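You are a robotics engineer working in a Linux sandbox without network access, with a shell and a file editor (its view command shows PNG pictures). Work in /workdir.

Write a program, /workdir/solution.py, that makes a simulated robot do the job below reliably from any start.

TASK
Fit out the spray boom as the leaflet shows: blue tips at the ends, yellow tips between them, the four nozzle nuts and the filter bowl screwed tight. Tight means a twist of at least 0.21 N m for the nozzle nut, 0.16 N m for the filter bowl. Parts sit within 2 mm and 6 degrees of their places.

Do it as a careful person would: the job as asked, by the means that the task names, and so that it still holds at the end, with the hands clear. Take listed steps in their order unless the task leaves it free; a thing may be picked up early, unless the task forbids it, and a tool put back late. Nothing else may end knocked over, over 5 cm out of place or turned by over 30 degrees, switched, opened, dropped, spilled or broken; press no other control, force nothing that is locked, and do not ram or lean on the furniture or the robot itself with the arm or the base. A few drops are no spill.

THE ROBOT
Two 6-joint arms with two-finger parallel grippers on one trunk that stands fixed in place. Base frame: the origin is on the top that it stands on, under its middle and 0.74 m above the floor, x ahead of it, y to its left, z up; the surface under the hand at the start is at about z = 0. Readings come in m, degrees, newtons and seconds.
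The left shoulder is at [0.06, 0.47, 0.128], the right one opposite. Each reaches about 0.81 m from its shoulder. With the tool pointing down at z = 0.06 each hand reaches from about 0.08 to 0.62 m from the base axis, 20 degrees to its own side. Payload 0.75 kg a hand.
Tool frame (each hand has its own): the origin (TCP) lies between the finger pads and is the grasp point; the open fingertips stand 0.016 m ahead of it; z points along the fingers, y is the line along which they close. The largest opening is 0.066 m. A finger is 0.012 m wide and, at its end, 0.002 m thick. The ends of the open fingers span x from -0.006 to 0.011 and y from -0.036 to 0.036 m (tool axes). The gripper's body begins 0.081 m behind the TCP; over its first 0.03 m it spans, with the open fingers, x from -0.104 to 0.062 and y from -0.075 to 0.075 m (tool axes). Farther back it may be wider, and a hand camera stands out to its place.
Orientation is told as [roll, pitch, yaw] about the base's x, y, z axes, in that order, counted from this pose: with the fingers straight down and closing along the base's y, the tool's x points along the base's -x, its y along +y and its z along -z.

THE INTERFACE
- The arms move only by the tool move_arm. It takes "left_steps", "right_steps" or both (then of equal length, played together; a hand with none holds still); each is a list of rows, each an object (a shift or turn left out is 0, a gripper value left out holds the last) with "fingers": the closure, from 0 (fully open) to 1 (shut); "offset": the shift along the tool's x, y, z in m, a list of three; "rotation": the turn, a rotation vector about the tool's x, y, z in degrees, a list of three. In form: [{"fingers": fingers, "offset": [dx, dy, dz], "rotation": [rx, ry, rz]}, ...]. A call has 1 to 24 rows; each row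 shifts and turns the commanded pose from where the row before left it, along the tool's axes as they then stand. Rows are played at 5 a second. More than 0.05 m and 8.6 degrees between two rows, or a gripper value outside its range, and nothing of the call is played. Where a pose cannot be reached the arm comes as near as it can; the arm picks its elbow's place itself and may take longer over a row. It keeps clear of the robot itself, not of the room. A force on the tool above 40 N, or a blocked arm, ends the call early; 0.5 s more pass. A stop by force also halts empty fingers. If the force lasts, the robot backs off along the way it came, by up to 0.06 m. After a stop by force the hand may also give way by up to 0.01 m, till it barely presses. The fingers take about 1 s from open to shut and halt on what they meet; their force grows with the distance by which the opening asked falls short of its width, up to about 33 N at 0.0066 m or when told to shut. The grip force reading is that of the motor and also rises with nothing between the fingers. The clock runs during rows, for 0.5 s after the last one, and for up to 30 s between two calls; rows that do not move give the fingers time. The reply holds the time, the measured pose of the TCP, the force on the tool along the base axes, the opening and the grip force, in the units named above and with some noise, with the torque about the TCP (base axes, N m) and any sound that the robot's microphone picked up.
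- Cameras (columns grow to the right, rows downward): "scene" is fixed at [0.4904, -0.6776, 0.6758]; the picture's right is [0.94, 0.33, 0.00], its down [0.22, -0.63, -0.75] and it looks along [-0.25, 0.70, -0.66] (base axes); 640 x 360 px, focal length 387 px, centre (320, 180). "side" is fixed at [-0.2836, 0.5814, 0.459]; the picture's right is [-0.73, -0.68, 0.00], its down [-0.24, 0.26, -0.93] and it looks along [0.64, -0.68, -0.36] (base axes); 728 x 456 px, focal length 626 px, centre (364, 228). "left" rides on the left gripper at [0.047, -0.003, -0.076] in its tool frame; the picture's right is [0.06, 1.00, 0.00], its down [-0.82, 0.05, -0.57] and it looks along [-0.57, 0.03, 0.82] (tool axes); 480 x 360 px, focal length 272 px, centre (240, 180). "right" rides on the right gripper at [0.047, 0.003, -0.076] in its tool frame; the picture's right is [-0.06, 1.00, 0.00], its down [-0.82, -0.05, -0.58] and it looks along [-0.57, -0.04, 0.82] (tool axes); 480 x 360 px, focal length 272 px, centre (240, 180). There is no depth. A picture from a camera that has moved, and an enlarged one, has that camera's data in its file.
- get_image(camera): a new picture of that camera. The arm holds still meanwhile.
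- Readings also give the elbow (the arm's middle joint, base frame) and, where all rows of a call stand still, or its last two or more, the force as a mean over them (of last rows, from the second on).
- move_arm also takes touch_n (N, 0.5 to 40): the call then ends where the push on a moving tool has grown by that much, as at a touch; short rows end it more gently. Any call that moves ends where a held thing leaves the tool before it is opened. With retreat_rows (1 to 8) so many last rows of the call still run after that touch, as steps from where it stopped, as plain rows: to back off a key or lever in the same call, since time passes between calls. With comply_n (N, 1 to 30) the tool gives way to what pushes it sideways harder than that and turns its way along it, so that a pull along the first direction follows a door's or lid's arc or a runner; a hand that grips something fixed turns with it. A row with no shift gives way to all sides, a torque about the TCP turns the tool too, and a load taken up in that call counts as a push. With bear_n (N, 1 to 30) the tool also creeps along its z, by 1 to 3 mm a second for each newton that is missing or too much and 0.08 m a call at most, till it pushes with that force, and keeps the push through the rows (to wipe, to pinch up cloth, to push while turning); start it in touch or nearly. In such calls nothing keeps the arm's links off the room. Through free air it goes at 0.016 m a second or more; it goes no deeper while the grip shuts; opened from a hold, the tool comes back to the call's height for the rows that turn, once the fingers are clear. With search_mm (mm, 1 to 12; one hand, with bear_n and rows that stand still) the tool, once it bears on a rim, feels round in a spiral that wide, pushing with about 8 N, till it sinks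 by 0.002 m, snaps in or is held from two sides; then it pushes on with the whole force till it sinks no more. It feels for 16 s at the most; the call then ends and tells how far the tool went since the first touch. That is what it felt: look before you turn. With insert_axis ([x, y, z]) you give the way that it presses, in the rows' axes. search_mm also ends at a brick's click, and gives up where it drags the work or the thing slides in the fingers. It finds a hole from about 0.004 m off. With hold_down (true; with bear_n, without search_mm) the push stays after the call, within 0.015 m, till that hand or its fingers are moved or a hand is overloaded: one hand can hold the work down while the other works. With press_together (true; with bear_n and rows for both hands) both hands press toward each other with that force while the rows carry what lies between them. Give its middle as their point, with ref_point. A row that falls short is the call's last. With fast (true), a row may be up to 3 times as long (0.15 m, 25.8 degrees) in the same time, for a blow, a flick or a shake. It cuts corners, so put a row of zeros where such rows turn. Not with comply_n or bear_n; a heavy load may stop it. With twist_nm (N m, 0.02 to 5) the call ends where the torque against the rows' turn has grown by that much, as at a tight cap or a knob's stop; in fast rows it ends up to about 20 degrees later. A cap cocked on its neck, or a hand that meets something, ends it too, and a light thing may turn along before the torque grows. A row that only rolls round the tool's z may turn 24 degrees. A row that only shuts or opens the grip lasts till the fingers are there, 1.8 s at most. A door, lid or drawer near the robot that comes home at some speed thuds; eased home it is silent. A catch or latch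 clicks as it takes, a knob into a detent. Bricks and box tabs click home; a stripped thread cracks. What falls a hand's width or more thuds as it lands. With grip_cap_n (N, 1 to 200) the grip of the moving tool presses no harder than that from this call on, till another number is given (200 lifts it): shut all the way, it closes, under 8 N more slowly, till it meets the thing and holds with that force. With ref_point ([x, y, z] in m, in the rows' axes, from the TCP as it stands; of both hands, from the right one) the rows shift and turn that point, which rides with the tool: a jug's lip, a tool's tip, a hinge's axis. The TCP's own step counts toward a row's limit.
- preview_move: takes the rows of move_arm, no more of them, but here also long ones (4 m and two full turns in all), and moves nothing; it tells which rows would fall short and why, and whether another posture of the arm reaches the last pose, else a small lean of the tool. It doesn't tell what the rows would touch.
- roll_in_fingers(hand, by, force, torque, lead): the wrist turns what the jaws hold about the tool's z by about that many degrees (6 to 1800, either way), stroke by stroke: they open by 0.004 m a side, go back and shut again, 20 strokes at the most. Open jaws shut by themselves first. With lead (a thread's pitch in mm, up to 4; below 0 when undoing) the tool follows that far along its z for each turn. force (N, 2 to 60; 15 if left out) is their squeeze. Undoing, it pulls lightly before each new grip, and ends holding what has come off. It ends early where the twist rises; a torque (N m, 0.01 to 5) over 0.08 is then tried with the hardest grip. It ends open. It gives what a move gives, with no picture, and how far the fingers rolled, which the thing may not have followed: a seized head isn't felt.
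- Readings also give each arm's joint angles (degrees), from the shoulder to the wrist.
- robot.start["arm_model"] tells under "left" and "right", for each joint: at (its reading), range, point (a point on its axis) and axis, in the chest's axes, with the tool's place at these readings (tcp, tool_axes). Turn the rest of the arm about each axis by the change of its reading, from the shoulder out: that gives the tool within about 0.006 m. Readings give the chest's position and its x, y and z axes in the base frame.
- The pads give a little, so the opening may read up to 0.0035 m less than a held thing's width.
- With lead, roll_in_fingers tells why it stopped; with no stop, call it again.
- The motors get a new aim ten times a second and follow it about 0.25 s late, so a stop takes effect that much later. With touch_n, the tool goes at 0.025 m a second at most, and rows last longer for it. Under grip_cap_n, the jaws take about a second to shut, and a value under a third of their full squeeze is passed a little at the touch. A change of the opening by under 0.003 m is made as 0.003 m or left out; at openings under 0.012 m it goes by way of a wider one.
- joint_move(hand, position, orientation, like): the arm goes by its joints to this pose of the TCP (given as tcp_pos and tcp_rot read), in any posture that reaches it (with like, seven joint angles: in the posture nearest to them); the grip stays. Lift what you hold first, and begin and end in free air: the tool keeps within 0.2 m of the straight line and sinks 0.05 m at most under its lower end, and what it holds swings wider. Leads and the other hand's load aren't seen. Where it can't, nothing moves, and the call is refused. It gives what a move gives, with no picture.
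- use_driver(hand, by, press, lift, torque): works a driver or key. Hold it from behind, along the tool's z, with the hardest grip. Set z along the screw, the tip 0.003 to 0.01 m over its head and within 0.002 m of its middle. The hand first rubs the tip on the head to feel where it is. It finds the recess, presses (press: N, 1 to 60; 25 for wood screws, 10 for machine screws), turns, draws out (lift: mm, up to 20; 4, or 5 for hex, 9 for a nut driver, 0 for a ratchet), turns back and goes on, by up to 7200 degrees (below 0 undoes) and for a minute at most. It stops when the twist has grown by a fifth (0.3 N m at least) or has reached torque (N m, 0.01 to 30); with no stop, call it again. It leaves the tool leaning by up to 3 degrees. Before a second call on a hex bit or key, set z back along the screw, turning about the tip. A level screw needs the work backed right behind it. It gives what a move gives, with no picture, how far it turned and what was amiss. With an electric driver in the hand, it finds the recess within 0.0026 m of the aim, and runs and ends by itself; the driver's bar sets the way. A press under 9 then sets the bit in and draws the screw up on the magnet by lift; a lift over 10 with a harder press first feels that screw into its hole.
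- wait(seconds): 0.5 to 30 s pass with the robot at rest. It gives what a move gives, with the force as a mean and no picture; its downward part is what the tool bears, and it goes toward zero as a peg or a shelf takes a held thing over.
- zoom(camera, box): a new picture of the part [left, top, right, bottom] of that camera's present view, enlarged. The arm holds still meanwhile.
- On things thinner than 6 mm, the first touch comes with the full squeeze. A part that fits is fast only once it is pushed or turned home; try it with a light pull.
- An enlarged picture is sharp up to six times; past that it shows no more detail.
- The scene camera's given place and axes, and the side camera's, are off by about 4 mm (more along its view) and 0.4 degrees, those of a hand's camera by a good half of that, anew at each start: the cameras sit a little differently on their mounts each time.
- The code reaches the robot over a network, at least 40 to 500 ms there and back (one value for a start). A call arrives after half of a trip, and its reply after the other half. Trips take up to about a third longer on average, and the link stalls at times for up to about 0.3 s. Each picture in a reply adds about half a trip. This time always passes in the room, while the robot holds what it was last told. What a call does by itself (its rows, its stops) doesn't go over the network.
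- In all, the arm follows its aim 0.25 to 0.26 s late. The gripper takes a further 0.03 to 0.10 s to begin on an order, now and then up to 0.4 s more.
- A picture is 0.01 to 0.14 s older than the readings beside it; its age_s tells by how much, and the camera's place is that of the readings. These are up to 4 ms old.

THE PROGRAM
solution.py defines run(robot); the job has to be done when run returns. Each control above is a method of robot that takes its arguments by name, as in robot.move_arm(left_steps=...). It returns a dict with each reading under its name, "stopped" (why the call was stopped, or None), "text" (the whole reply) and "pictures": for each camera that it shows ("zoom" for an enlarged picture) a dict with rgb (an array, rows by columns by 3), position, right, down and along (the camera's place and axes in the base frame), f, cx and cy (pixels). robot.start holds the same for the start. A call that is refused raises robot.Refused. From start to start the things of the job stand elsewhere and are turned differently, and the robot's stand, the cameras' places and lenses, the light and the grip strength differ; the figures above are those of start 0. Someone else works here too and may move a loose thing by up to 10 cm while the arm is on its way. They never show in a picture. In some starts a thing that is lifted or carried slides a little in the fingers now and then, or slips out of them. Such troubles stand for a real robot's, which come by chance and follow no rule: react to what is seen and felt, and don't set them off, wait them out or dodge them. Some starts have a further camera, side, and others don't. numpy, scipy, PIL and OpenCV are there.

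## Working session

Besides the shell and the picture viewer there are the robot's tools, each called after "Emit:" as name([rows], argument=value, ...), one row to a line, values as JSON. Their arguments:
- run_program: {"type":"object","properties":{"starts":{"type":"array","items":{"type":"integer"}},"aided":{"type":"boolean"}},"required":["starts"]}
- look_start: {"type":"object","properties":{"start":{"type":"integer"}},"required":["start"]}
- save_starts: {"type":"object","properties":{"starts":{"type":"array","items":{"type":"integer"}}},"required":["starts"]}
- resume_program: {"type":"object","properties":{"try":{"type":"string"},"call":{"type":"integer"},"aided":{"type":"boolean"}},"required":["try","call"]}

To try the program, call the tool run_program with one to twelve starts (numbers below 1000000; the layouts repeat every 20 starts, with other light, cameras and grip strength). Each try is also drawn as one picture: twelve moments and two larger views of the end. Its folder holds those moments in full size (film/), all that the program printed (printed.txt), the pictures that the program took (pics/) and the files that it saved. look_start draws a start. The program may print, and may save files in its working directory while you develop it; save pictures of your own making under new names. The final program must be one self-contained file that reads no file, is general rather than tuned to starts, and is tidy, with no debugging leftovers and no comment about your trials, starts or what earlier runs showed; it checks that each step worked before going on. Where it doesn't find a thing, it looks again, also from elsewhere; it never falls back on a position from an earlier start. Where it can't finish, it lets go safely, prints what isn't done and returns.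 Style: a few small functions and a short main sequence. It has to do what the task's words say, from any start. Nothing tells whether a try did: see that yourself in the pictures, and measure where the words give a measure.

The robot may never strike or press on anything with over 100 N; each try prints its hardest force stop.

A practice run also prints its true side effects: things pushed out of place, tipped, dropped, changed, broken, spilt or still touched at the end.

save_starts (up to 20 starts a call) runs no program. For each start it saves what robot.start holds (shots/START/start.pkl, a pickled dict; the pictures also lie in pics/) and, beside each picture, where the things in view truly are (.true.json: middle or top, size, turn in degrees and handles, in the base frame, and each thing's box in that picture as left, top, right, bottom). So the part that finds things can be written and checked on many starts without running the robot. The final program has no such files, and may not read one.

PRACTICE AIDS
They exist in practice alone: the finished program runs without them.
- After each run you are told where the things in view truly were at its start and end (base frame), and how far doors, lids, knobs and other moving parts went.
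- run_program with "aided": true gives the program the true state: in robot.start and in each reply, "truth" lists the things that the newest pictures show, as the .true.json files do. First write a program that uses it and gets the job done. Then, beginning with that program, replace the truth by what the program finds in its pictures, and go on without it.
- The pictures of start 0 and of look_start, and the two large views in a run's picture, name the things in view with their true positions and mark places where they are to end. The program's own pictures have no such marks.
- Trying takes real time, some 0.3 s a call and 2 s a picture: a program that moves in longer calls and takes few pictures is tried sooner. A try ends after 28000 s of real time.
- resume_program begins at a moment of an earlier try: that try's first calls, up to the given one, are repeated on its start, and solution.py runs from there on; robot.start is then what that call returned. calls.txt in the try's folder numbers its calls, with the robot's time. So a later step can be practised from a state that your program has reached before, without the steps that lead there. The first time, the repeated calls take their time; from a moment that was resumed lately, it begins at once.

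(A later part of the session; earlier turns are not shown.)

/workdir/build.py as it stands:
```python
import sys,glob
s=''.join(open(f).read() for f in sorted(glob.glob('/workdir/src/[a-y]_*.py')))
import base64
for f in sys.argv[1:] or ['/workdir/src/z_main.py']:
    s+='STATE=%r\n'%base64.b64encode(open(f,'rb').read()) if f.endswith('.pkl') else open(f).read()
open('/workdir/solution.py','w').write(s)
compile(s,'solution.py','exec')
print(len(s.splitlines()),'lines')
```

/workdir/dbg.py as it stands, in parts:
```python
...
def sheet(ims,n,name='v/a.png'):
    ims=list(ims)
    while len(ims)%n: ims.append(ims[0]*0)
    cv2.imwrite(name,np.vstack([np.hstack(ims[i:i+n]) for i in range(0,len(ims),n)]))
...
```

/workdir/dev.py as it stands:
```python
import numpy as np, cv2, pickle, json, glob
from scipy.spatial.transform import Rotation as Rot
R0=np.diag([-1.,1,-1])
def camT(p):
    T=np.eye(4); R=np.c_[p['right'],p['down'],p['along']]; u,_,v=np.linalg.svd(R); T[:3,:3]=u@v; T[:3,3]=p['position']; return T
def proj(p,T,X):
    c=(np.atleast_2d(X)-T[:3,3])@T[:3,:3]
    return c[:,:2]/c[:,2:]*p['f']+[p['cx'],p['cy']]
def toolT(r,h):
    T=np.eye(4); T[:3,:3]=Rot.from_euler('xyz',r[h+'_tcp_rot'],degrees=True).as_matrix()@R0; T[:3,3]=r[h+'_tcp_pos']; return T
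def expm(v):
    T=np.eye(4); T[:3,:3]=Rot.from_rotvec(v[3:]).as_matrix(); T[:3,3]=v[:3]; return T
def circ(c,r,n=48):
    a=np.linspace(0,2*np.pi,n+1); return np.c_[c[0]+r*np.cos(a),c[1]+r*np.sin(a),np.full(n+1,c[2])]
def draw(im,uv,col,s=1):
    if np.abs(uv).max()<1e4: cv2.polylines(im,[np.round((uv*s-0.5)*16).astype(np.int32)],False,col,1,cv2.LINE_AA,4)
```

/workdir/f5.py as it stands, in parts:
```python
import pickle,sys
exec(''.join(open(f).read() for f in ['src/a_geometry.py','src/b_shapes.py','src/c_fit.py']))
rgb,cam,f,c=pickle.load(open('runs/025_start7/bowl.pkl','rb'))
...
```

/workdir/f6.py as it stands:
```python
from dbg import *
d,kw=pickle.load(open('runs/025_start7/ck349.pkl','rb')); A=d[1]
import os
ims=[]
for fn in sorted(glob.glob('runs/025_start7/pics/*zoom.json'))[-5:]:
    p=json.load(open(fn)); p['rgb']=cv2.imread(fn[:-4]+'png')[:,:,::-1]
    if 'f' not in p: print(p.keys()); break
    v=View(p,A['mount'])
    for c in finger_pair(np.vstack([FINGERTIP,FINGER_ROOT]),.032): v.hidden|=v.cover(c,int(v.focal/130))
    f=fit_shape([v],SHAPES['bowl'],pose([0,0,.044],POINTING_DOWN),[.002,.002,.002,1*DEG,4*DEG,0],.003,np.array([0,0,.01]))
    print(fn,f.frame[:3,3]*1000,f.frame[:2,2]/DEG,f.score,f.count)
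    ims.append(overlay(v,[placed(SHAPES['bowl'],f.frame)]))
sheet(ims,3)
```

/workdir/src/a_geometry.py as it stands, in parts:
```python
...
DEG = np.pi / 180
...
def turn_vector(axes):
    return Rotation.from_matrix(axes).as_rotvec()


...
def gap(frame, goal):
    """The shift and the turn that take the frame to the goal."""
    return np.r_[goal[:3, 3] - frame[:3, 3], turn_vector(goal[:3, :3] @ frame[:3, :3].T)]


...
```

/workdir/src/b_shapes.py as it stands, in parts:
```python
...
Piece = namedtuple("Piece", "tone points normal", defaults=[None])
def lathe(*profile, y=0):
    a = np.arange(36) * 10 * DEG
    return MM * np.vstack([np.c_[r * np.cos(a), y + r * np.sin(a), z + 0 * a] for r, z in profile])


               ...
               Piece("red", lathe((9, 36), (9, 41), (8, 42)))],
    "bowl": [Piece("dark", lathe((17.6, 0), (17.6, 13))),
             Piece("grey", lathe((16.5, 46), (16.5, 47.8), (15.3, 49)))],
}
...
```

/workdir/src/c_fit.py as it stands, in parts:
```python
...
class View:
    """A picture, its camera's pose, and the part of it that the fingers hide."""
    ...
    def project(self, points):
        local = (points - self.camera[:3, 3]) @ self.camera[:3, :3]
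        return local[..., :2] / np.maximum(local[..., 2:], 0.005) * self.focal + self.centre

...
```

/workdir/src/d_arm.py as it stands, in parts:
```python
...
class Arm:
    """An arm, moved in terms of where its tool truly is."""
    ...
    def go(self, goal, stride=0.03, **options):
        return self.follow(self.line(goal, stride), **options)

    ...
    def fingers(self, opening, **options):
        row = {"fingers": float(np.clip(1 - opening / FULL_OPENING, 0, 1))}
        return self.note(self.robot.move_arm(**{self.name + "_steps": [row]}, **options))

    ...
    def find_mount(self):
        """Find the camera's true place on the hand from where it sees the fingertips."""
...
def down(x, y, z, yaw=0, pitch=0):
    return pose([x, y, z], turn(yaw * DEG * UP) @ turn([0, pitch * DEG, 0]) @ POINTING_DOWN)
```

View /workdir/v/a.png

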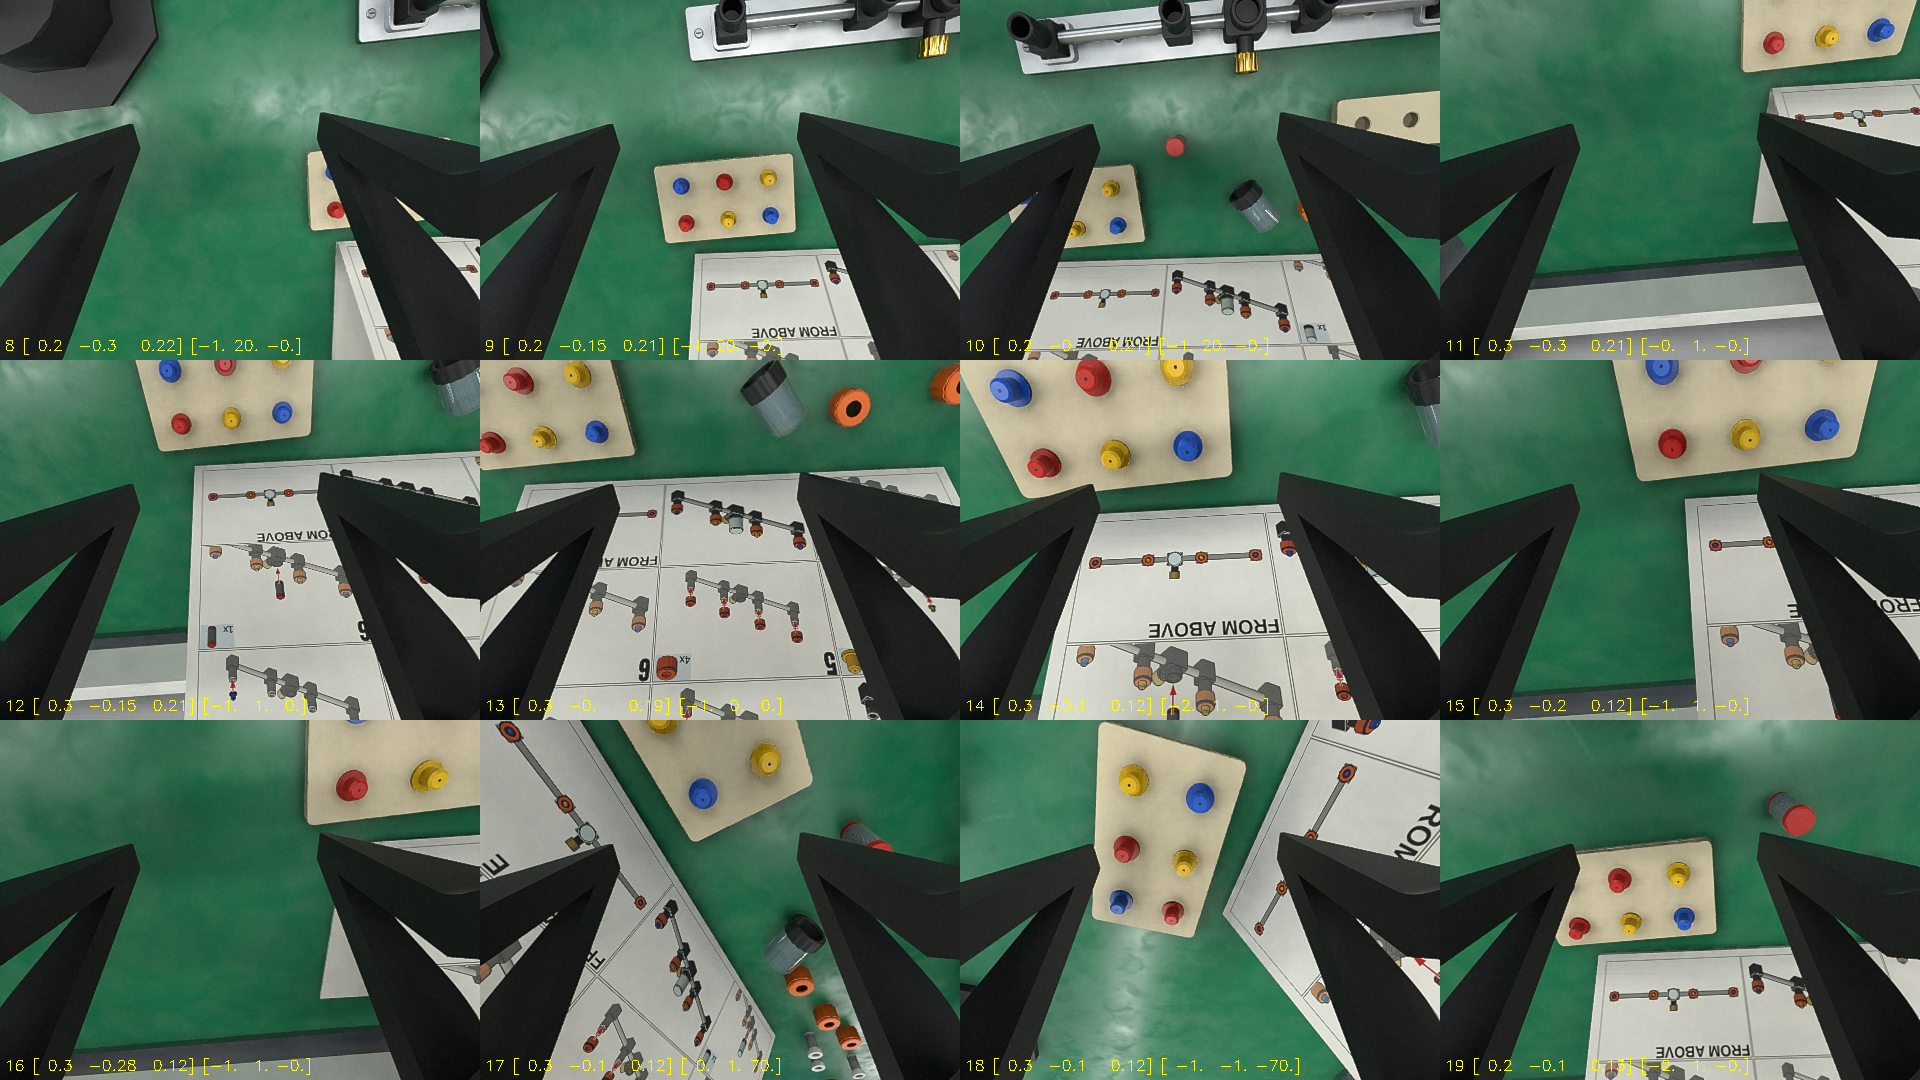

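```bash
cd /workdir && python3 - <<'EOF'
s=open('src/b_shapes.py').read()
s=s.replace('''    "bowl": [Piece("dark", lathe((17.6, 0), (17.6, 13))),
             Piece("grey", lathe((16.5, 46), (16.5, 47.8), (15.3, 49)))],''','''    "bowl": [Piece("grey", lathe((16.5, 13), (16.5, 46))),
             Piece("dark", lathe((17.6, 0), (17.6, 13))),
             Piece("white", lathe((16.5, 46), (16.5, 47.8), (15.3, 49)))],''')
open('src/b_shapes.py','w').write(s)
EOF
python3 f6.py | tail -3; cat > exp/s1.py <<'EOF'
import pickle
def run(robot):
    arms=Arm(robot,'left'),Arm(robot,'right'); out=[]; mounts={}
    for a,s in zip(arms,(1,-1)):
        a.go(down(.25,s*.42,.22))
    for a,s in zip(arms,(1,-1)):
        mounts[a.name]=(a.find_mount(),a.mount,a.given_mount); a.fingers(.066)
        for x,y,z,p in((.16,.3,.24,25),(.16,.1,.24,25),(.32,.1,.22,10),(.34,.3,.24,10)):
            r=a.go(down(x,s*y,z,0,p)); rep=robot.get_image(camera=a.name); pic=rep['pictures'][a.name]
            out.append(dict(hand=a.name,pic=pic,truth=rep['truth'],opening=a.opening,reading=a.reading,stopped=r['stopped'],goal=down(x,s*y,z,0,p)))
        a.go(down(.25,s*.42,.22))
    pickle.dump((mounts,out,{k:v for k,v in robot.start.items() if k!='pictures'}),open('survey.pkl','wb'))
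    a=arms[0]
    with open('log.txt','w') as f:
      for x,y,z in((.105,0,.085),(.105,.06,.08),(.105,.11,.08),(.155,0,.085),(.05,.19,.036)):
        for yaw in range(-150,181,30):
            st=inv(a.aim)@down(x,y,z,yaw)
            try: t=robot.preview_move(left_steps=[{'offset':st[:3,3].tolist(),'rotation':(turn_vector(st[:3,:3])/DEG).tolist()}])['text']
            except robot.Refused as e: t='REFUSED '+str(e)
            print(x,y,yaw,t.replace('\n',' | ')[:420],file=f)
EOF
python3 build.py exp/s1.py
```

```text
runs/025_start7/pics/354_zoom.json [-3.83 -0.06 48.15] [ 1.21 -0.06] 0.708029197080292 97
runs/025_start7/pics/366_zoom.json [-1.51 -0.27 48.41] [-1.43 -0.06] 0.4722222222222222 68
runs/025_start7/pics/388_zoom.json [-0.93 -0.24 48.3 ] [-2.04 -0.02] 0.5138888888888888 74
484 lines
```

Emit:
run_program(starts=[100,101,102,103,104,105,106,107,108,109], aided=true)

```text
start 100: the program ran to its end; ended at 68 s after 86 calls; force stops 0; side effects: none; picture: runs/026_start100/film.png
truly, at the start (base frame, m): tip strainer middle [0.521, 0.175, 0.015], turned 32.0 degrees; blue spray tip middle [0.323, -0.364, 0.016], turned -79.0 degrees; tip strainer middle [0.351, 0.1, 0.015], turned -24.0 degrees; yellow spray tip middle [0.304, -0.27, 0.016], turned -78.0 degrees; tip strainer middle [0.437, 0.041, 0.015], turned 9.0 degrees; yellow spray tip middle [0.357, -0.308, 0.016], turned -76.0 degrees; tip strainer middle [0.381, 0.142, 0.015], turned 130.0 degrees; blue spray tip middle [0.347, -0.261, 0.016], turned -81.0 degrees; line filter middle [0.31, -0.039, 0.021], turned -129.0 degrees; nozzle nut middle [0.303, 0.307, 0.01], turned -105.0 degrees; nozzle nut middle [0.449, 0.163, 0.01], turned -73.0 degrees; nozzle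 nut middle [0.396, 0.094, 0.01], turned -81.0 degrees; nozzle nut middle [0.394, 0.034, 0.01], turned -85.0 degrees; filter bowl middle [0.413, -0.074, 0.018], turned 156.0 degrees; spray boom middle [0.22, -0.05, 0.039], turned -90.0 degrees; leaflet middle [0.575, -0.111, 0.133], turned -86.0 degrees
truly, at the end (base frame, m): tip strainer middle [0.521, 0.175, 0.015], turned 32.0 degrees; blue spray tip middle [0.323, -0.364, 0.016], turned -79.0 degrees; tip strainer middle [0.351, 0.1, 0.015], turned -24.0 degrees; yellow spray tip middle [0.304, -0.27, 0.016], turned -78.0 degrees; tip strainer middle [0.437, 0.041, 0.015], turned 9.0 degrees; yellow spray tip middle [0.357, -0.308, 0.016], turned -76.0 degrees; tip strainer middle [0.381, 0.142, 0.015], turned 130.0 degrees; blue spray tip middle [0.347, -0.261, 0.016], turned -81.0 degrees; line filter middle [0.31, -0.039, 0.021], turned -129.0 degrees; nozzle nut middle [0.303, 0.307, 0.01], turned -105.0 degrees; nozzle nut middle [0.449, 0.163, 0.01], turned -73.0 degrees; nozzle nut middle [0.396, 0.094, 0.01], turned -81.0 degrees; nozzle nut middle [0.394, 0.034, 0.01], turned -85.0 degrees; filter bowl middle [0.413, -0.074, 0.018], turned 156.0 degrees; red spray tip middle [0.314, -0.317, 0.016], turned -78.0 degrees; red spray tip middle [0.366, -0.355, 0.016], turned -79.0 degrees

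start 101: the program ran to its end; ended at 55 s after 86 calls; force stops 0; side effects: none; picture: runs/026_start101/film.png
truly, at the start (base frame, m): tip strainer middle [0.312, -0.077, 0.015], turned -68.0 degrees; blue spray tip middle [0.333, -0.34, 0.016], turned -90.0 degrees; tip strainer middle [0.197, 0.246, 0.015], turned -83.0 degrees; yellow spray tip middle [0.331, -0.244, 0.016], turned -89.0 degrees; tip strainer middle [0.372, 0.292, 0.015], turned -70.0 degrees; yellow spray tip middle [0.376, -0.292, 0.016], turned -87.0 degrees; tip strainer middle [0.486, 0.203, 0.015], turned 90.0 degrees; blue spray tip middle [0.375, -0.244, 0.016], turned -92.0 degrees; line filter middle [0.31, -0.03, 0.021], turned -82.0 degrees; nozzle nut middle [0.278, 0.281, 0.01], turned -39.0 degrees; nozzle nut middle [0.398, 0.164, 0.01], turned -113.0 degrees; nozzle nut middle [0.397, 0.113, 0.01], turned -89.0 degrees; nozzle nut middle [0.395, 0.052, 0.01], turned -100.0 degrees; filter bowl middle [0.386, -0.06, 0.018], turned 63.0 degrees; strainer board middle [0.31, 0.14, 0.007], turned -90.0 degrees; spray boom middle [0.22, -0.05, 0.039], turned -90.0 degrees
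truly, at the end (base frame, m): tip strainer middle [0.312, -0.077, 0.015], turned -68.0 degrees; blue spray tip middle [0.333, -0.34, 0.016], turned -90.0 degrees; tip strainer middle [0.197, 0.246, 0.015], turned -83.0 degrees; yellow spray tip middle [0.331, -0.244, 0.016], turned -89.0 degrees; tip strainer middle [0.372, 0.292, 0.015], turned -70.0 degrees; yellow spray tip middle [0.376, -0.292, 0.016], turned -87.0 degrees; tip strainer middle [0.486, 0.203, 0.015], turned 90.0 degrees; blue spray tip middle [0.375, -0.244, 0.016], turned -92.0 degrees; line filter middle [0.31, -0.03, 0.021], turned -82.0 degrees; nozzle nut middle [0.278, 0.281, 0.01], turned -39.0 degrees; nozzle nut middle [0.398, 0.164, 0.01], turned -113.0 degrees; nozzle nut middle [0.397, 0.113, 0.01], turned -89.0 degrees; nozzle nut middle [0.395, 0.052, 0.01], turned -100.0 degrees; filter bowl middle [0.386, -0.06, 0.018], turned 63.0 degrees; red spray tip middle [0.377, -0.34, 0.016], turned -89.0 degrees; red spray tip middle [0.332, -0.292, 0.016], turned -89.0 degrees

start 102: the program ran to its end; ended at 49 s after 86 calls; force stops 0; side effects: none; picture: runs/026_start102/film.png
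truly, at the start (base frame, m): tip strainer middle [0.228, -0.073, 0.015], turned -14.0 degrees; blue spray tip middle [0.193, -0.322, 0.016], turned -90.0 degrees; tip strainer middle [0.249, 0.353, 0.015], turned 64.0 degrees; yellow spray tip middle [0.192, -0.226, 0.016], turned -90.0 degrees; tip strainer middle [0.35, 0.004, 0.015], turned -31.0 degrees; yellow spray tip middle [0.236, -0.274, 0.016], turned -88.0 degrees; tip strainer middle [0.275, -0.048, 0.015], turned 8.0 degrees; blue spray tip middle [0.236, -0.226, 0.016], turned -92.0 degrees; line filter middle [0.234, -0.009, 0.021], turned -66.0 degrees; nozzle nut middle [0.303, 0.274, 0.01], turned -15.0 degrees; nozzle nut middle [0.282, 0.143, 0.01], turned 41.0 degrees; nozzle nut middle [0.295, 0.091, 0.01], turned -90.0 degrees; nozzle nut middle [0.343, -0.047, 0.01], turned -1.0 degrees; filter bowl middle [0.295, -0.125, 0.018], turned 142.0 degrees; leaflet middle [0.486, -0.034, 0.133], turned -88.0 degrees; strainer board middle [0.21, 0.14, 0.007], turned -90.0 degrees
truly, at the end (base frame, m): tip strainer middle [0.228, -0.073, 0.015], turned -14.0 degrees; blue spray tip middle [0.193, -0.322, 0.016], turned -90.0 degrees; tip strainer middle [0.249, 0.353, 0.015], turned 64.0 degrees; yellow spray tip middle [0.192, -0.226, 0.016], turned -90.0 degrees; tip strainer middle [0.35, 0.004, 0.015], turned -31.0 degrees; yellow spray tip middle [0.236, -0.274, 0.016], turned -88.0 degrees; tip strainer middle [0.275, -0.048, 0.015], turned 8.0 degrees; blue spray tip middle [0.236, -0.226, 0.016], turned -92.0 degrees; line filter middle [0.234, -0.009, 0.021], turned -66.0 degrees; nozzle nut middle [0.303, 0.274, 0.01], turned -15.0 degrees; nozzle nut middle [0.282, 0.143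, 0.01], turned 41.0 degrees; nozzle nut middle [0.295, 0.091, 0.01], turned -90.0 degrees; nozzle nut middle [0.343, -0.047, 0.01], turned -1.0 degrees; filter bowl middle [0.295, -0.125, 0.018], turned 142.0 degrees; red spray tip middle [0.237, -0.322, 0.016], turned -90.0 degrees; screw tin middle [0.413, 0.464, 0.032], turned -87.0 degrees

start 103: the program ran to its end; ended at 65 s after 87 calls; force stops 0; side effects: none; picture: runs/026_start103/film.png
truly, at the start (base frame, m): tip strainer middle [0.386, -0.001, 0.015], turned 147.0 degrees; blue spray tip middle [0.263, -0.311, 0.016], turned -103.0 degrees; tip strainer middle [0.274, -0.013, 0.015], turned -164.0 degrees; yellow spray tip middle [0.283, -0.218, 0.016], turned -102.0 degrees; tip strainer middle [0.375, -0.062, 0.015], turned -115.0 degrees; yellow spray tip middle [0.316, -0.274, 0.016], turned -100.0 degrees; tip strainer middle [0.159, 0.328, 0.015], turned 148.0 degrees; blue spray tip middle [0.326, -0.227, 0.016], turned -105.0 degrees; line filter middle [0.227, 0.007, 0.021], turned -103.0 degrees; nozzle nut middle [0.385, 0.259, 0.01], turned -37.0 degrees; nozzle nut middle [0.341, 0.173, 0.01], turned -75.0 degrees; nozzle nut middle [0.385, 0.11, 0.01], turned -86.0 degrees; nozzle nut middle [0.329, 0.006, 0.01], turned -79.0 degrees; filter bowl middle [0.317, -0.07, 0.018], turned -98.0 degrees; spray boom middle [0.17, -0.05, 0.039], turned -90.0 degrees; strainer board middle [0.26, 0.14, 0.007], turned -90.0 degrees
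truly, at the end (base frame, m): tip strainer middle [0.386, -0.001, 0.015], turned 147.0 degrees; blue spray tip middle [0.263, -0.311, 0.016], turned -103.0 degrees; tip strainer middle [0.274, -0.013, 0.015], turned -164.0 degrees; yellow spray tip middle [0.283, -0.218, 0.016], turned -102.0 degrees; tip strainer middle [0.375, -0.062, 0.015], turned -115.0 degrees; yellow spray tip middle [0.316, -0.274, 0.016], turned -100.0 degrees; tip strainer middle [0.159, 0.328, 0.015], turned 148.0 degrees; blue spray tip middle [0.326, -0.227, 0.016], turned -105.0 degrees; line filter middle [0.227, 0.007, 0.021], turned -103.0 degrees; nozzle nut middle [0.385, 0.259, 0.01], turned -37.0 degrees; nozzle nut middle [0.341, 0.173, 0.01], turned -75.0 degrees; nozzle nut middle [0.385, 0.11, 0.01], turned -86.0 degrees; nozzle nut middle [0.329, 0.006, 0.01], turned -79.0 degrees; filter bowl middle [0.317, -0.07, 0.018], turned -98.0 degrees; red spray tip middle [0.306, -0.321, 0.016], turned -102.0 degrees; red spray tip middle [0.273, -0.265, 0.016], turned -102.0 degrees

start 104: the program ran to its end; ended at 60 s after 86 calls; force stops 0; side effects: none; picture: runs/026_start104/film.png
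truly, at the start (base frame, m): tip strainer middle [0.203, 0.276, 0.015], turned -29.0 degrees; blue spray tip middle [0.305, -0.336, 0.016], turned -86.0 degrees; tip strainer middle [0.318, 0.006, 0.015], turned 166.0 degrees; yellow spray tip middle [0.298, -0.24, 0.016], turned -86.0 degrees; tip strainer middle [0.348, -0.115, 0.015], turned -41.0 degrees; yellow spray tip middle [0.345, -0.285, 0.016], turned -84.0 degrees; tip strainer middle [0.513, 0.256, 0.015], turned -38.0 degrees; blue spray tip middle [0.342, -0.237, 0.016], turned -88.0 degrees; line filter middle [0.356, 0.009, 0.021], turned 15.0 degrees; nozzle nut middle [0.421, 0.205, 0.01], turned -98.0 degrees; nozzle nut middle [0.427, 0.144, 0.01], turned -108.0 degrees; nozzle nut middle [0.406, 0.071, 0.01], turned -76.0 degrees; nozzle nut middle [0.398, -0.06, 0.01], turned 34.0 degrees; filter bowl middle [0.347, -0.166, 0.025], turned -106.0 degrees; spray boom middle [0.22, -0.05, 0.039], turned -90.0 degrees; strainer board middle [0.31, 0.14, 0.007], turned -90.0 degrees
truly, at the end (base frame, m): tip strainer middle [0.203, 0.276, 0.015], turned -29.0 degrees; blue spray tip middle [0.305, -0.336, 0.016], turned -86.0 degrees; tip strainer middle [0.318, 0.006, 0.015], turned 166.0 degrees; yellow spray tip middle [0.298, -0.24, 0.016], turned -86.0 degrees; tip strainer middle [0.348, -0.115, 0.015], turned -41.0 degrees; yellow spray tip middle [0.345, -0.285, 0.016], turned -84.0 degrees; tip strainer middle [0.513, 0.256, 0.015], turned -38.0 degrees; blue spray tip middle [0.342, -0.237, 0.016], turned -88.0 degrees; line filter middle [0.356, 0.009, 0.021], turned 15.0 degrees; nozzle nut middle [0.421, 0.205, 0.01], turned -98.0 degrees; nozzle nut middle [0.427, 0.144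, 0.01], turned -108.0 degrees; nozzle nut middle [0.406, 0.071, 0.01], turned -76.0 degrees; nozzle nut middle [0.398, -0.06, 0.01], turned 34.0 degrees; filter bowl middle [0.347, -0.166, 0.025], turned -106.0 degrees; red spray tip middle [0.349, -0.333, 0.016], turned -86.0 degrees; red spray tip middle [0.301, -0.288, 0.016], turned -85.0 degrees

start 105: the program ran to its end; ended at 55 s after 86 calls; force stops 0; side effects: none; picture: runs/026_start105/film.png
truly, at the start (base frame, m): tip strainer middle [0.151, 0.238, 0.015], turned 85.0 degrees; blue spray tip middle [0.314, -0.339, 0.016], turned -93.0 degrees; tip strainer middle [0.391, 0.163, 0.015], turned 15.0 degrees; yellow spray tip middle [0.319, -0.243, 0.016], turned -93.0 degrees; tip strainer middle [0.145, 0.318, 0.015], turned 151.0 degrees; yellow spray tip middle [0.361, -0.293, 0.016], turned -91.0 degrees; tip strainer middle [0.31, -0.083, 0.015], turned 66.0 degrees; blue spray tip middle [0.363, -0.245, 0.016], turned -96.0 degrees; line filter middle [0.361, -0.056, 0.021], turned -108.0 degrees; nozzle nut middle [0.414, 0.282, 0.01], turned -73.0 degrees; nozzle nut middle [0.449, 0.176, 0.01], turned 7.0 degrees; nozzle nut middle [0.407, 0.106, 0.01], turned -39.0 degrees; nozzle nut middle [0.409, -0.062, 0.01], turned 151.0 degrees; filter bowl middle [0.345, -0.137, 0.018], turned -14.0 degrees; strainer board middle [0.31, 0.14, 0.007], turned -90.0 degrees; spray boom middle [0.22, -0.05, 0.039], turned -90.0 degrees
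truly, at the end (base frame, m): tip strainer middle [0.151, 0.238, 0.015], turned 85.0 degrees; blue spray tip middle [0.314, -0.339, 0.016], turned -93.0 degrees; tip strainer middle [0.391, 0.163, 0.015], turned 15.0 degrees; yellow spray tip middle [0.319, -0.243, 0.016], turned -93.0 degrees; tip strainer middle [0.145, 0.318, 0.015], turned 151.0 degrees; yellow spray tip middle [0.361, -0.293, 0.016], turned -91.0 degrees; tip strainer middle [0.31, -0.083, 0.015], turned 66.0 degrees; blue spray tip middle [0.363, -0.245, 0.016], turned -96.0 degrees; line filter middle [0.361, -0.056, 0.021], turned -108.0 degrees; nozzle nut middle [0.414, 0.282, 0.01], turned -73.0 degrees; nozzle nut middle [0.449, 0.176, 0.01], turned 7.0 degrees; nozzle nut middle [0.407, 0.106, 0.01], turned -39.0 degrees; nozzle nut middle [0.409, -0.062, 0.01], turned 151.0 degrees; filter bowl middle [0.345, -0.137, 0.018], turned -14.0 degrees; red spray tip middle [0.358, -0.341, 0.016], turned -93.0 degrees; red spray tip middle [0.317, -0.291, 0.016], turned -92.0 degrees

start 106: the program ran to its end; ended at 49 s after 86 calls; force stops 0; side effects: none; picture: runs/026_start106/film.png
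truly, at the start (base frame, m): tip strainer middle [0.362, 0.221, 0.015], turned -21.0 degrees; blue spray tip middle [0.273, -0.312, 0.016], turned -82.0 degrees; tip strainer middle [0.365, 0.303, 0.015], turned 113.0 degrees; yellow spray tip middle [0.259, -0.217, 0.016], turned -81.0 degrees; tip strainer middle [0.33, -0.122, 0.015], turned 120.0 degrees; yellow spray tip middle [0.309, -0.258, 0.016], turned -79.0 degrees; tip strainer middle [0.371, -0.005, 0.015], turned 170.0 degrees; blue spray tip middle [0.302, -0.211, 0.016], turned -84.0 degrees; line filter middle [0.249, -0.053, 0.021], turned -117.0 degrees; nozzle nut middle [0.424, 0.322, 0.01], turned -161.0 degrees; nozzle nut middle [0.384, 0.152, 0.01], turned -80.0 degrees; nozzle nut middle [0.331, 0.158, 0.01], turned 32.0 degrees; nozzle nut middle [0.372, 0.062, 0.01], turned -114.0 degrees; filter bowl middle [0.351, -0.063, 0.025], turned -113.0 degrees; leaflet middle [0.538, -0.045, 0.133], turned -87.0 degrees; strainer board middle [0.26, 0.19, 0.007], turned -90.0 degrees
truly, at the end (base frame, m): tip strainer middle [0.362, 0.221, 0.015], turned -21.0 degrees; blue spray tip middle [0.273, -0.312, 0.016], turned -82.0 degrees; tip strainer middle [0.365, 0.303, 0.015], turned 113.0 degrees; yellow spray tip middle [0.259, -0.217, 0.016], turned -81.0 degrees; tip strainer middle [0.33, -0.122, 0.015], turned 120.0 degrees; yellow spray tip middle [0.309, -0.258, 0.016], turned -79.0 degrees; tip strainer middle [0.371, -0.005, 0.015], turned 170.0 degrees; blue spray tip middle [0.302, -0.211, 0.016], turned -84.0 degrees; line filter middle [0.249, -0.053, 0.021], turned -117.0 degrees; nozzle nut middle [0.424, 0.322, 0.01], turned -161.0 degrees; nozzle nut middle [0.384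, 0.152, 0.01], turned -80.0 degrees; nozzle nut middle [0.331, 0.158, 0.01], turned 32.0 degrees; nozzle nut middle [0.372, 0.062, 0.01], turned -114.0 degrees; filter bowl middle [0.351, -0.063, 0.025], turned -113.0 degrees; red spray tip middle [0.317, -0.306, 0.016], turned -82.0 degrees; red spray tip middle [0.266, -0.265, 0.016], turned -81.0 degrees

start 107: the program ran to its end; ended at 82 s after 86 calls; force stops 0; side effects: none; picture: runs/026_start107/film.png
truly, at the start (base frame, m): tip strainer middle [0.32, -0.128, 0.015], turned -46.0 degrees; blue spray tip middle [0.318, -0.367, 0.016], turned -79.0 degrees; tip strainer middle [0.287, -0.176, 0.015], turned 55.0 degrees; yellow spray tip middle [0.299, -0.273, 0.016], turned -79.0 degrees; tip strainer middle [0.148, 0.203, 0.015], turned -116.0 degrees; yellow spray tip middle [0.352, -0.312, 0.016], turned -77.0 degrees; tip strainer middle [0.307, 0.257, 0.015], turned 50.0 degrees; blue spray tip middle [0.342, -0.265, 0.016], turned -81.0 degrees; line filter middle [0.234, -0.062, 0.021], turned -111.0 degrees; nozzle nut middle [0.44, 0.13, 0.01], turned 53.0 degrees; nozzle nut middle [0.335, 0.143, 0.01], turned -166.0 degrees; nozzle nut middle [0.349, 0.088, 0.01], turned -75.0 degrees; nozzle nut middle [0.32, -0.021, 0.01], turned -107.0 degrees; filter bowl middle [0.264, -0.118, 0.025], turned -59.0 degrees; leaflet middle [0.514, -0.222, 0.133], turned -88.0 degrees; strainer board middle [0.26, 0.09, 0.007], turned -90.0 degrees
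truly, at the end (base frame, m): tip strainer middle [0.32, -0.128, 0.015], turned -46.0 degrees; blue spray tip middle [0.318, -0.367, 0.016], turned -79.0 degrees; tip strainer middle [0.287, -0.176, 0.015], turned 55.0 degrees; yellow spray tip middle [0.299, -0.273, 0.016], turned -79.0 degrees; tip strainer middle [0.148, 0.203, 0.015], turned -116.0 degrees; yellow spray tip middle [0.352, -0.312, 0.016], turned -77.0 degrees; tip strainer middle [0.307, 0.257, 0.015], turned 50.0 degrees; blue spray tip middle [0.342, -0.265, 0.016], turned -81.0 degrees; line filter middle [0.234, -0.062, 0.021], turned -111.0 degrees; nozzle nut middle [0.44, 0.13, 0.01], turned 53.0 degrees; nozzle nut middle [0.335, 0.143, 0.01], turned -166.0 degrees; nozzle nut middle [0.349, 0.088, 0.01], turned -75.0 degrees; nozzle nut middle [0.32, -0.021, 0.01], turned -107.0 degrees; filter bowl middle [0.264, -0.118, 0.025], turned -59.0 degrees; red spray tip middle [0.309, -0.32, 0.016], turned -78.0 degrees; red spray tip middle [0.361, -0.359, 0.016], turned -79.0 degrees

start 108: the program ran to its end; ended at 61 s after 86 calls; force stops 0; side effects: none; picture: runs/026_start108/film.png
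truly, at the start (base frame, m): tip strainer middle [0.212, 0.297, 0.015], turned 116.0 degrees; blue spray tip middle [0.307, -0.352, 0.016], turned -68.0 degrees; tip strainer middle [0.394, 0.253, 0.015], turned 97.0 degrees; yellow spray tip middle [0.271, -0.263, 0.016], turned -68.0 degrees; tip strainer middle [0.334, -0.142, 0.015], turned -105.0 degrees; yellow spray tip middle [0.329, -0.291, 0.016], turned -66.0 degrees; tip strainer middle [0.39, -0.115, 0.015], turned 127.0 degrees; blue spray tip middle [0.311, -0.246, 0.016], turned -70.0 degrees; line filter middle [0.272, -0.001, 0.021], turned 119.0 degrees; nozzle nut middle [0.427, 0.175, 0.01], turned -95.0 degrees; nozzle nut middle [0.36, 0.151, 0.01], turned -105.0 degrees; nozzle nut middle [0.343, 0.085, 0.01], turned -105.0 degrees; nozzle nut middle [0.308, -0.072, 0.01], turned -108.0 degrees; filter bowl middle [0.247, -0.064, 0.025], turned -73.0 degrees; leaflet middle [0.525, -0.108, 0.133], turned -90.0 degrees; red spray tip middle [0.289, -0.307, 0.016], turned -67.0 degrees
truly, at the end (base frame, m): tip strainer middle [0.212, 0.297, 0.015], turned 116.0 degrees; blue spray tip middle [0.307, -0.352, 0.016], turned -68.0 degrees; tip strainer middle [0.394, 0.253, 0.015], turned 97.0 degrees; yellow spray tip middle [0.271, -0.263, 0.016], turned -68.0 degrees; tip strainer middle [0.334, -0.142, 0.015], turned -105.0 degrees; yellow spray tip middle [0.329, -0.291, 0.016], turned -66.0 degrees; tip strainer middle [0.39, -0.115, 0.015], turned 127.0 degrees; blue spray tip middle [0.311, -0.246, 0.016], turned -70.0 degrees; line filter middle [0.272, -0.001, 0.021], turned 119.0 degrees; nozzle nut middle [0.427, 0.175, 0.01], turned -95.0 degrees; nozzle nut middle [0.36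, 0.151, 0.01], turned -105.0 degrees; nozzle nut middle [0.343, 0.085, 0.01], turned -105.0 degrees; nozzle nut middle [0.308, -0.072, 0.01], turned -108.0 degrees; filter bowl middle [0.247, -0.064, 0.025], turned -73.0 degrees; red spray tip middle [0.289, -0.307, 0.016], turned -67.0 degrees; red spray tip middle [0.347, -0.335, 0.016], turned -68.0 degrees

start 109: the program ran to its end; ended at 78 s after 87 calls; force stops 0; side effects: none; picture: runs/026_start109/film.png
truly, at the start (base frame, m): tip strainer middle [0.097, 0.293, 0.015], turned 124.0 degrees; blue spray tip middle [0.326, -0.266, 0.016], turned -72.0 degrees; tip strainer middle [0.333, -0.001, 0.015], turned 116.0 degrees; yellow spray tip middle [0.295, -0.175, 0.016], turned -71.0 degrees; tip strainer middle [0.233, -0.148, 0.015], turned -173.0 degrees; yellow spray tip middle [0.352, -0.207, 0.016], turned -69.0 degrees; tip strainer middle [0.29, 0.362, 0.015], turned 40.0 degrees; blue spray tip middle [0.337, -0.161, 0.016], turned -74.0 degrees; line filter middle [0.228, 0.051, 0.021], turned -176.0 degrees; nozzle nut middle [0.398, 0.207, 0.01], turned -82.0 degrees; nozzle nut middle [0.338, 0.221, 0.01], turned -114.0 degrees; nozzle nut middle [0.379, 0.133, 0.01], turned -31.0 degrees; nozzle nut middle [0.367, 0.067, 0.01], turned 57.0 degrees; filter bowl middle [0.361, -0.052, 0.025], turned -105.0 degrees; spray boom middle [0.17, 0.0, 0.039], turned -90.0 degrees; leaflet middle [0.526, -0.098, 0.133], turned -93.0 degrees
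truly, at the end (base frame, m): tip strainer middle [0.097, 0.293, 0.015], turned 124.0 degrees; blue spray tip middle [0.326, -0.266, 0.016], turned -72.0 degrees; tip strainer middle [0.333, -0.001, 0.015], turned 116.0 degrees; yellow spray tip middle [0.295, -0.175, 0.016], turned -71.0 degrees; tip strainer middle [0.233, -0.148, 0.015], turned -173.0 degrees; yellow spray tip middle [0.352, -0.207, 0.016], turned -69.0 degrees; tip strainer middle [0.29, 0.362, 0.015], turned 40.0 degrees; blue spray tip middle [0.337, -0.161, 0.016], turned -74.0 degrees; line filter middle [0.228, 0.051, 0.021], turned -176.0 degrees; nozzle nut middle [0.398, 0.207, 0.01], turned -82.0 degrees; nozzle nut middle [0.338, 0.221, 0.01], turned -114.0 degrees; nozzle nut middle [0.379, 0.133, 0.01], turned -31.0 degrees; nozzle nut middle [0.367, 0.067, 0.01], turned 57.0 degrees; filter bowl middle [0.361, -0.052, 0.025], turned -105.0 degrees; red spray tip middle [0.367, -0.252, 0.016], turned -71.0 degrees; red spray tip middle [0.31, -0.221, 0.016], turned -71.0 degrees
```

```bash
cd /workdir && head -1 runs/026_start100/log.txt; sed 's/[0-9.]* s//' runs/026_start100/log.txt | cut -c1-170 | awk 'NR<=24' ; python3 - <<'EOF'
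from dbg import *
ims=[]
for n in range(100,110):
    m,out,st=pickle.load(open(f'runs/026_start{n}/survey.pkl','rb'))
    print(n,[(round(v[0],2),((v[1]-v[2])[:3,3]*1000).round(1)) for v in m.values()],[o['stopped'] for o in out if o['stopped']], max(norm(gap(o['reading'],o['goal'])[:3]) for o in out).round(3))
for n in (100,103):
    m,out,st=pickle.load(open(f'runs/026_start{n}/survey.pkl','rb'))
    ims+=[o['pic']['rgb'][:,:,::-1] for o in out]
sheet(ims,4)
EOF
```

```text
0.105 0 -150 every row is in reach
0.105 0 -150 every row is in reach
0.105 0 -120 every row is in reach
0.105 0 -90 every row is in reach
0.105 0 -60 every row is in reach
0.105 0 -30 every row is in reach
0.105 0 0 every row is in reach
0.105 0 30 every row is in reach
0.105 0 60 every row is in reach
0.105 0 90 every row is in reach
0.105 0 120 left hand would fallhort: row 1 (row 1: joint 6 at its end (1 is at the shoulder); short by 0.092 m and 24.0 degrees; another posture of the arm reaches the l
0.105 0 150 left hand would fallhort: row 1 (row 1: joint 6 at its end (1 is at the shoulder); short by 0.152 m and 50.0 degrees; another posture of the arm reaches the l
0.105 0 180 every row is in reach
0.105 0.06 -150 every row is in reach
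0.105 0.06 -120 every row is in reach
0.105 0.06 -90 every row is in reach
0.105 0.06 -60 every row is in reach
0.105 0.06 -30 every row is in reach
0.105 0.06 0 every row is in reach
0.105 0.06 30 every row is in reach
0.105 0.06 60 every row is in reach
0.105 0.06 90 every row is in reach
0.105 0.06 120 left hand would fallhort: row 1 (row 1: joint 6 at its end (1 is at the shoulder); short by 0.078 m and 23.0 degrees; another posture of the arm reaches th
0.105 0.06 150 left hand would fallhort: row 1 (row 1: joint 6 at its end (1 is at the shoulder); short by 0.131 m and 48.0 degrees; another posture of the arm reaches th
0.105 0.06 180 every row is in reach
100 [(np.float64(1.0), array([-2. , -0.5, -0.9])), (np.float64(1.0), array([1.8, 0.4, 0.2]))] [] 0.002
101 [(np.float64(1.0), array([0.8, 0.4, 0.3])), (np.float64(1.0), array([ 1.9, -0.9, -4.5]))] [] 0.004
102 [(np.float64(0.94), array([-0.3,  0. , -0.3])), (np.float64(1.0), array([-2.8,  1. ,  0.6]))] [] 0.004
103 [(np.float64(0.99), array([-0.8,  1.1,  1.4])), (np.float64(1.0), array([-0.6, -0.6, -4.8]))] [] 0.004
104 [(np.float64(1.0), array([ 0.3, -1.8,  0.9])), (np.float64(1.0), array([-2.3, -1.9,  1.1]))] [] 0.004
105 [(np.float64(1.0), array([-0.1, -0.4,  0.2])), (np.float64(1.0), array([-0.6, -1.1, -5. ]))] [] 0.004
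106 [(np.float64(0.99), array([ 1.3, -1.8, -1.6])), (np.float64(1.0), array([-1. , -0.3, -3.3]))] [] 0.004
107 [(np.float64(0.97), array([ 2.7, -1.6, -3.1])), (np.float64(1.0), array([ 5.1, -0.7, -4.9]))] [] 0.003
108 [(np.float64(0.97), array([-1. , -2.5,  0.1])), (np.float64(1.0), array([ 3.3, -0.5,  1. ]))] [] 0.006
109 [(np.float64(0.99), array([1.4, 1.9, 0.8])), (np.float64(1.0), array([ 3.6,  0.4, -6.7]))] [] 0.004
```

View /workdir/v/a.png

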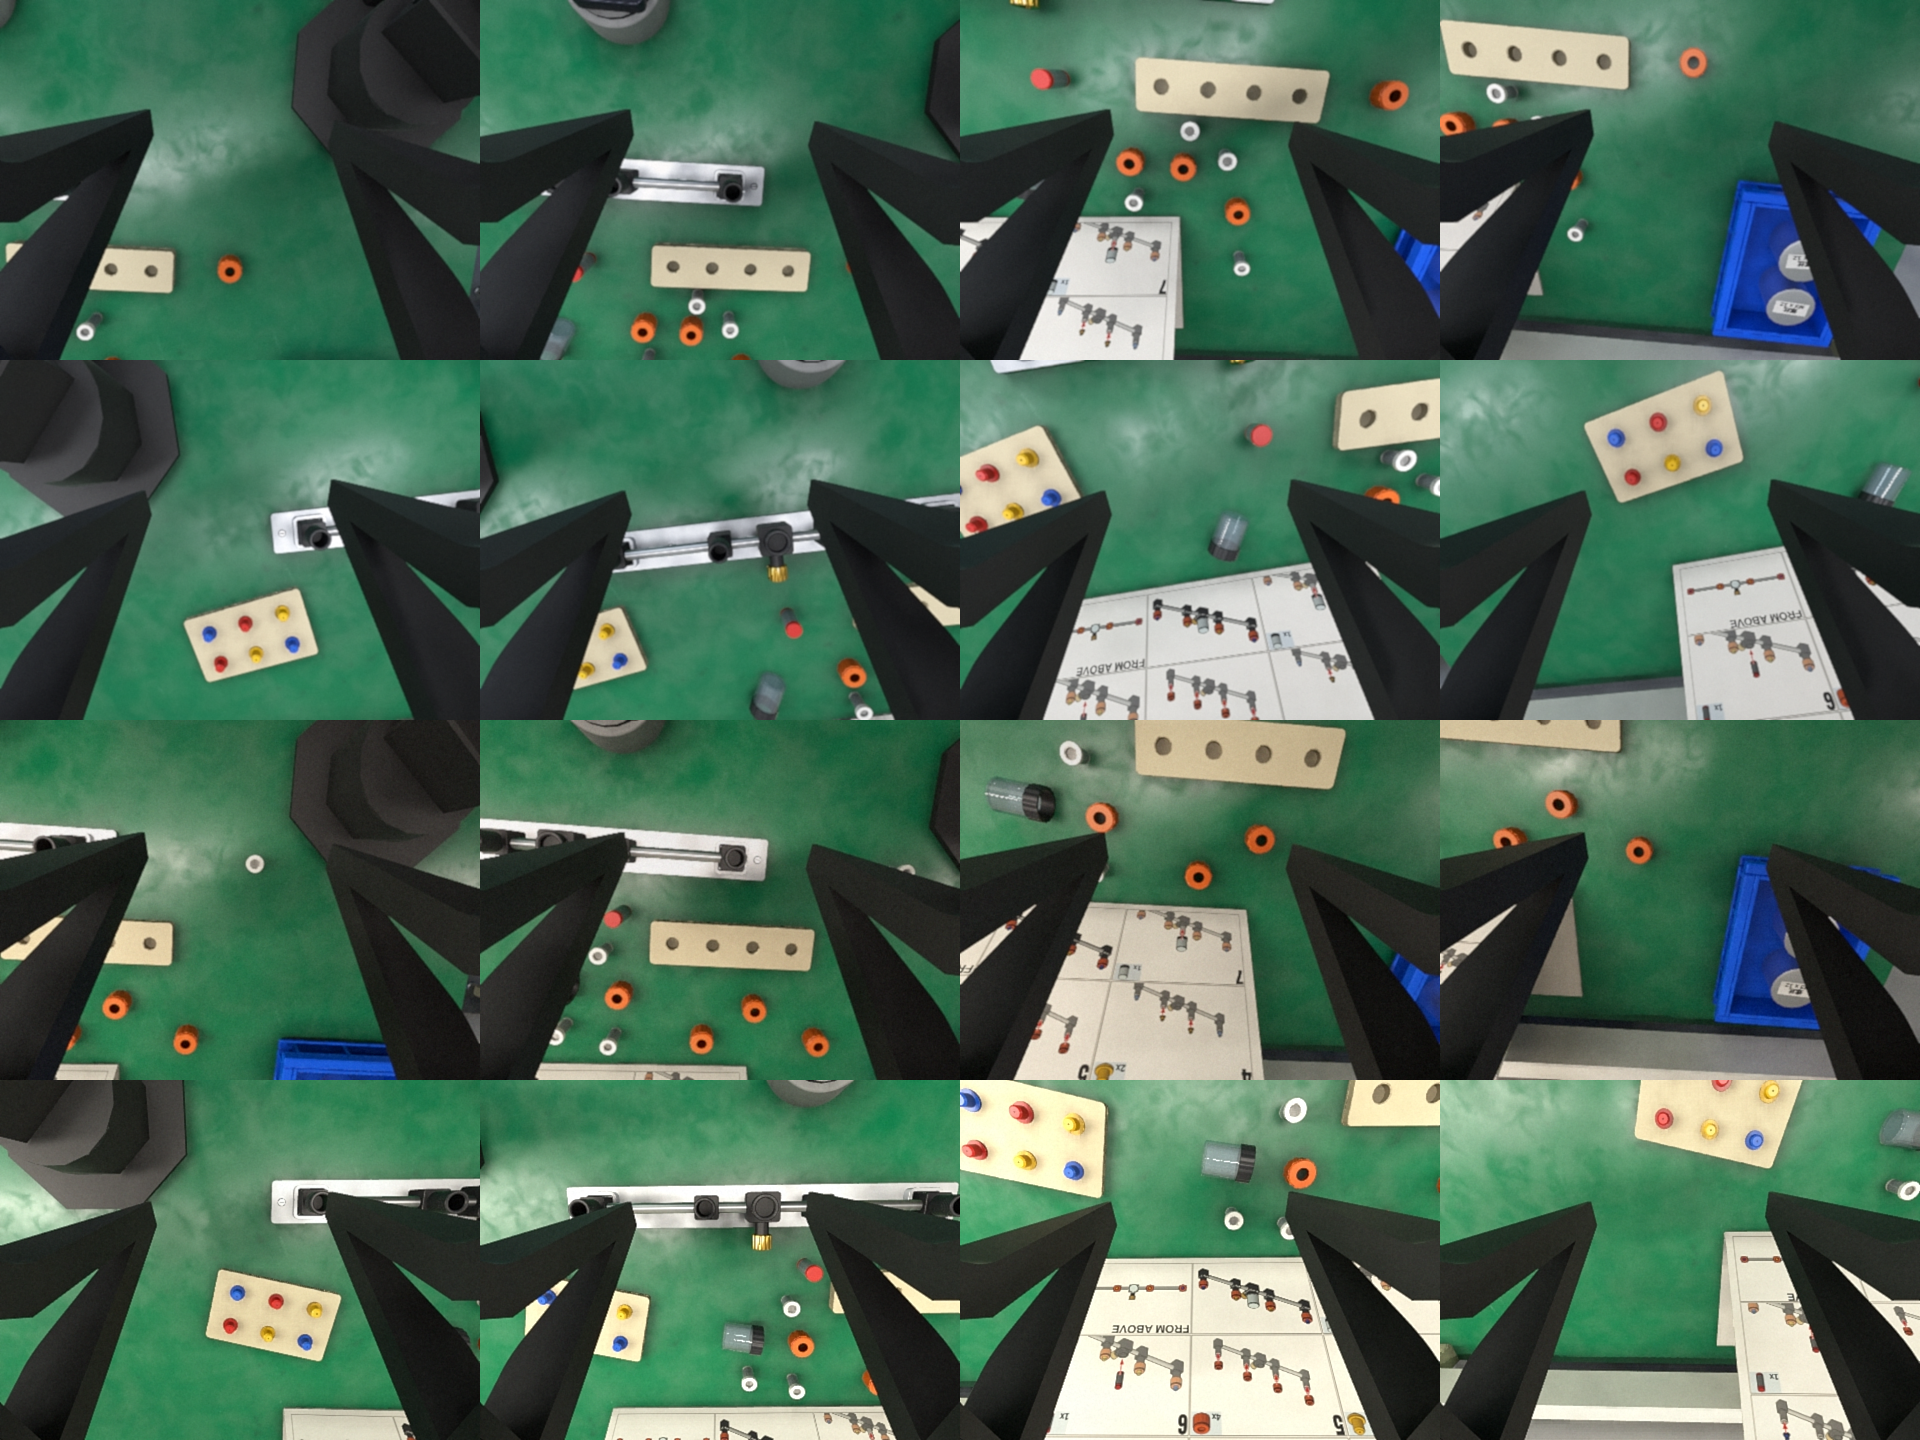

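```bash
cd /workdir && grep -v "every row" runs/026_start100/log.txt | grep -v "joint 6" | cut -c1-300 | head; python3 - <<'EOF'
from dbg import *
ims=[]
for n in (2,13,14,18):
    st=pickle.load(open(f'shots/{n}/start.pkl','rb'))
    for cam in ('scene','side'):
        if cam not in st['pictures']: continue
        p=st['pictures'][cam]; v=View(p,camT(p)); im=cv2.resize(p['rgb'][:,:,::-1],None,fx=2,fy=2)
        for z in (0,.05,.1,.15,.2,.25):
            for u in v.project(lathe((45,z*1000))): cv2.circle(im,tuple((2*u).astype(int)),1,(255,0,255),-1)
        c=(2*v.project(np.array([0,0,.12]))).astype(int); im=cv2.copyMakeBorder(im,300,300,300,300,0)
        ims.append(im[c[1]:c[1]+600,c[0]+50:c[0]+550])
sheet(ims[:6],3)
EOF
```

```text
(no output)
```

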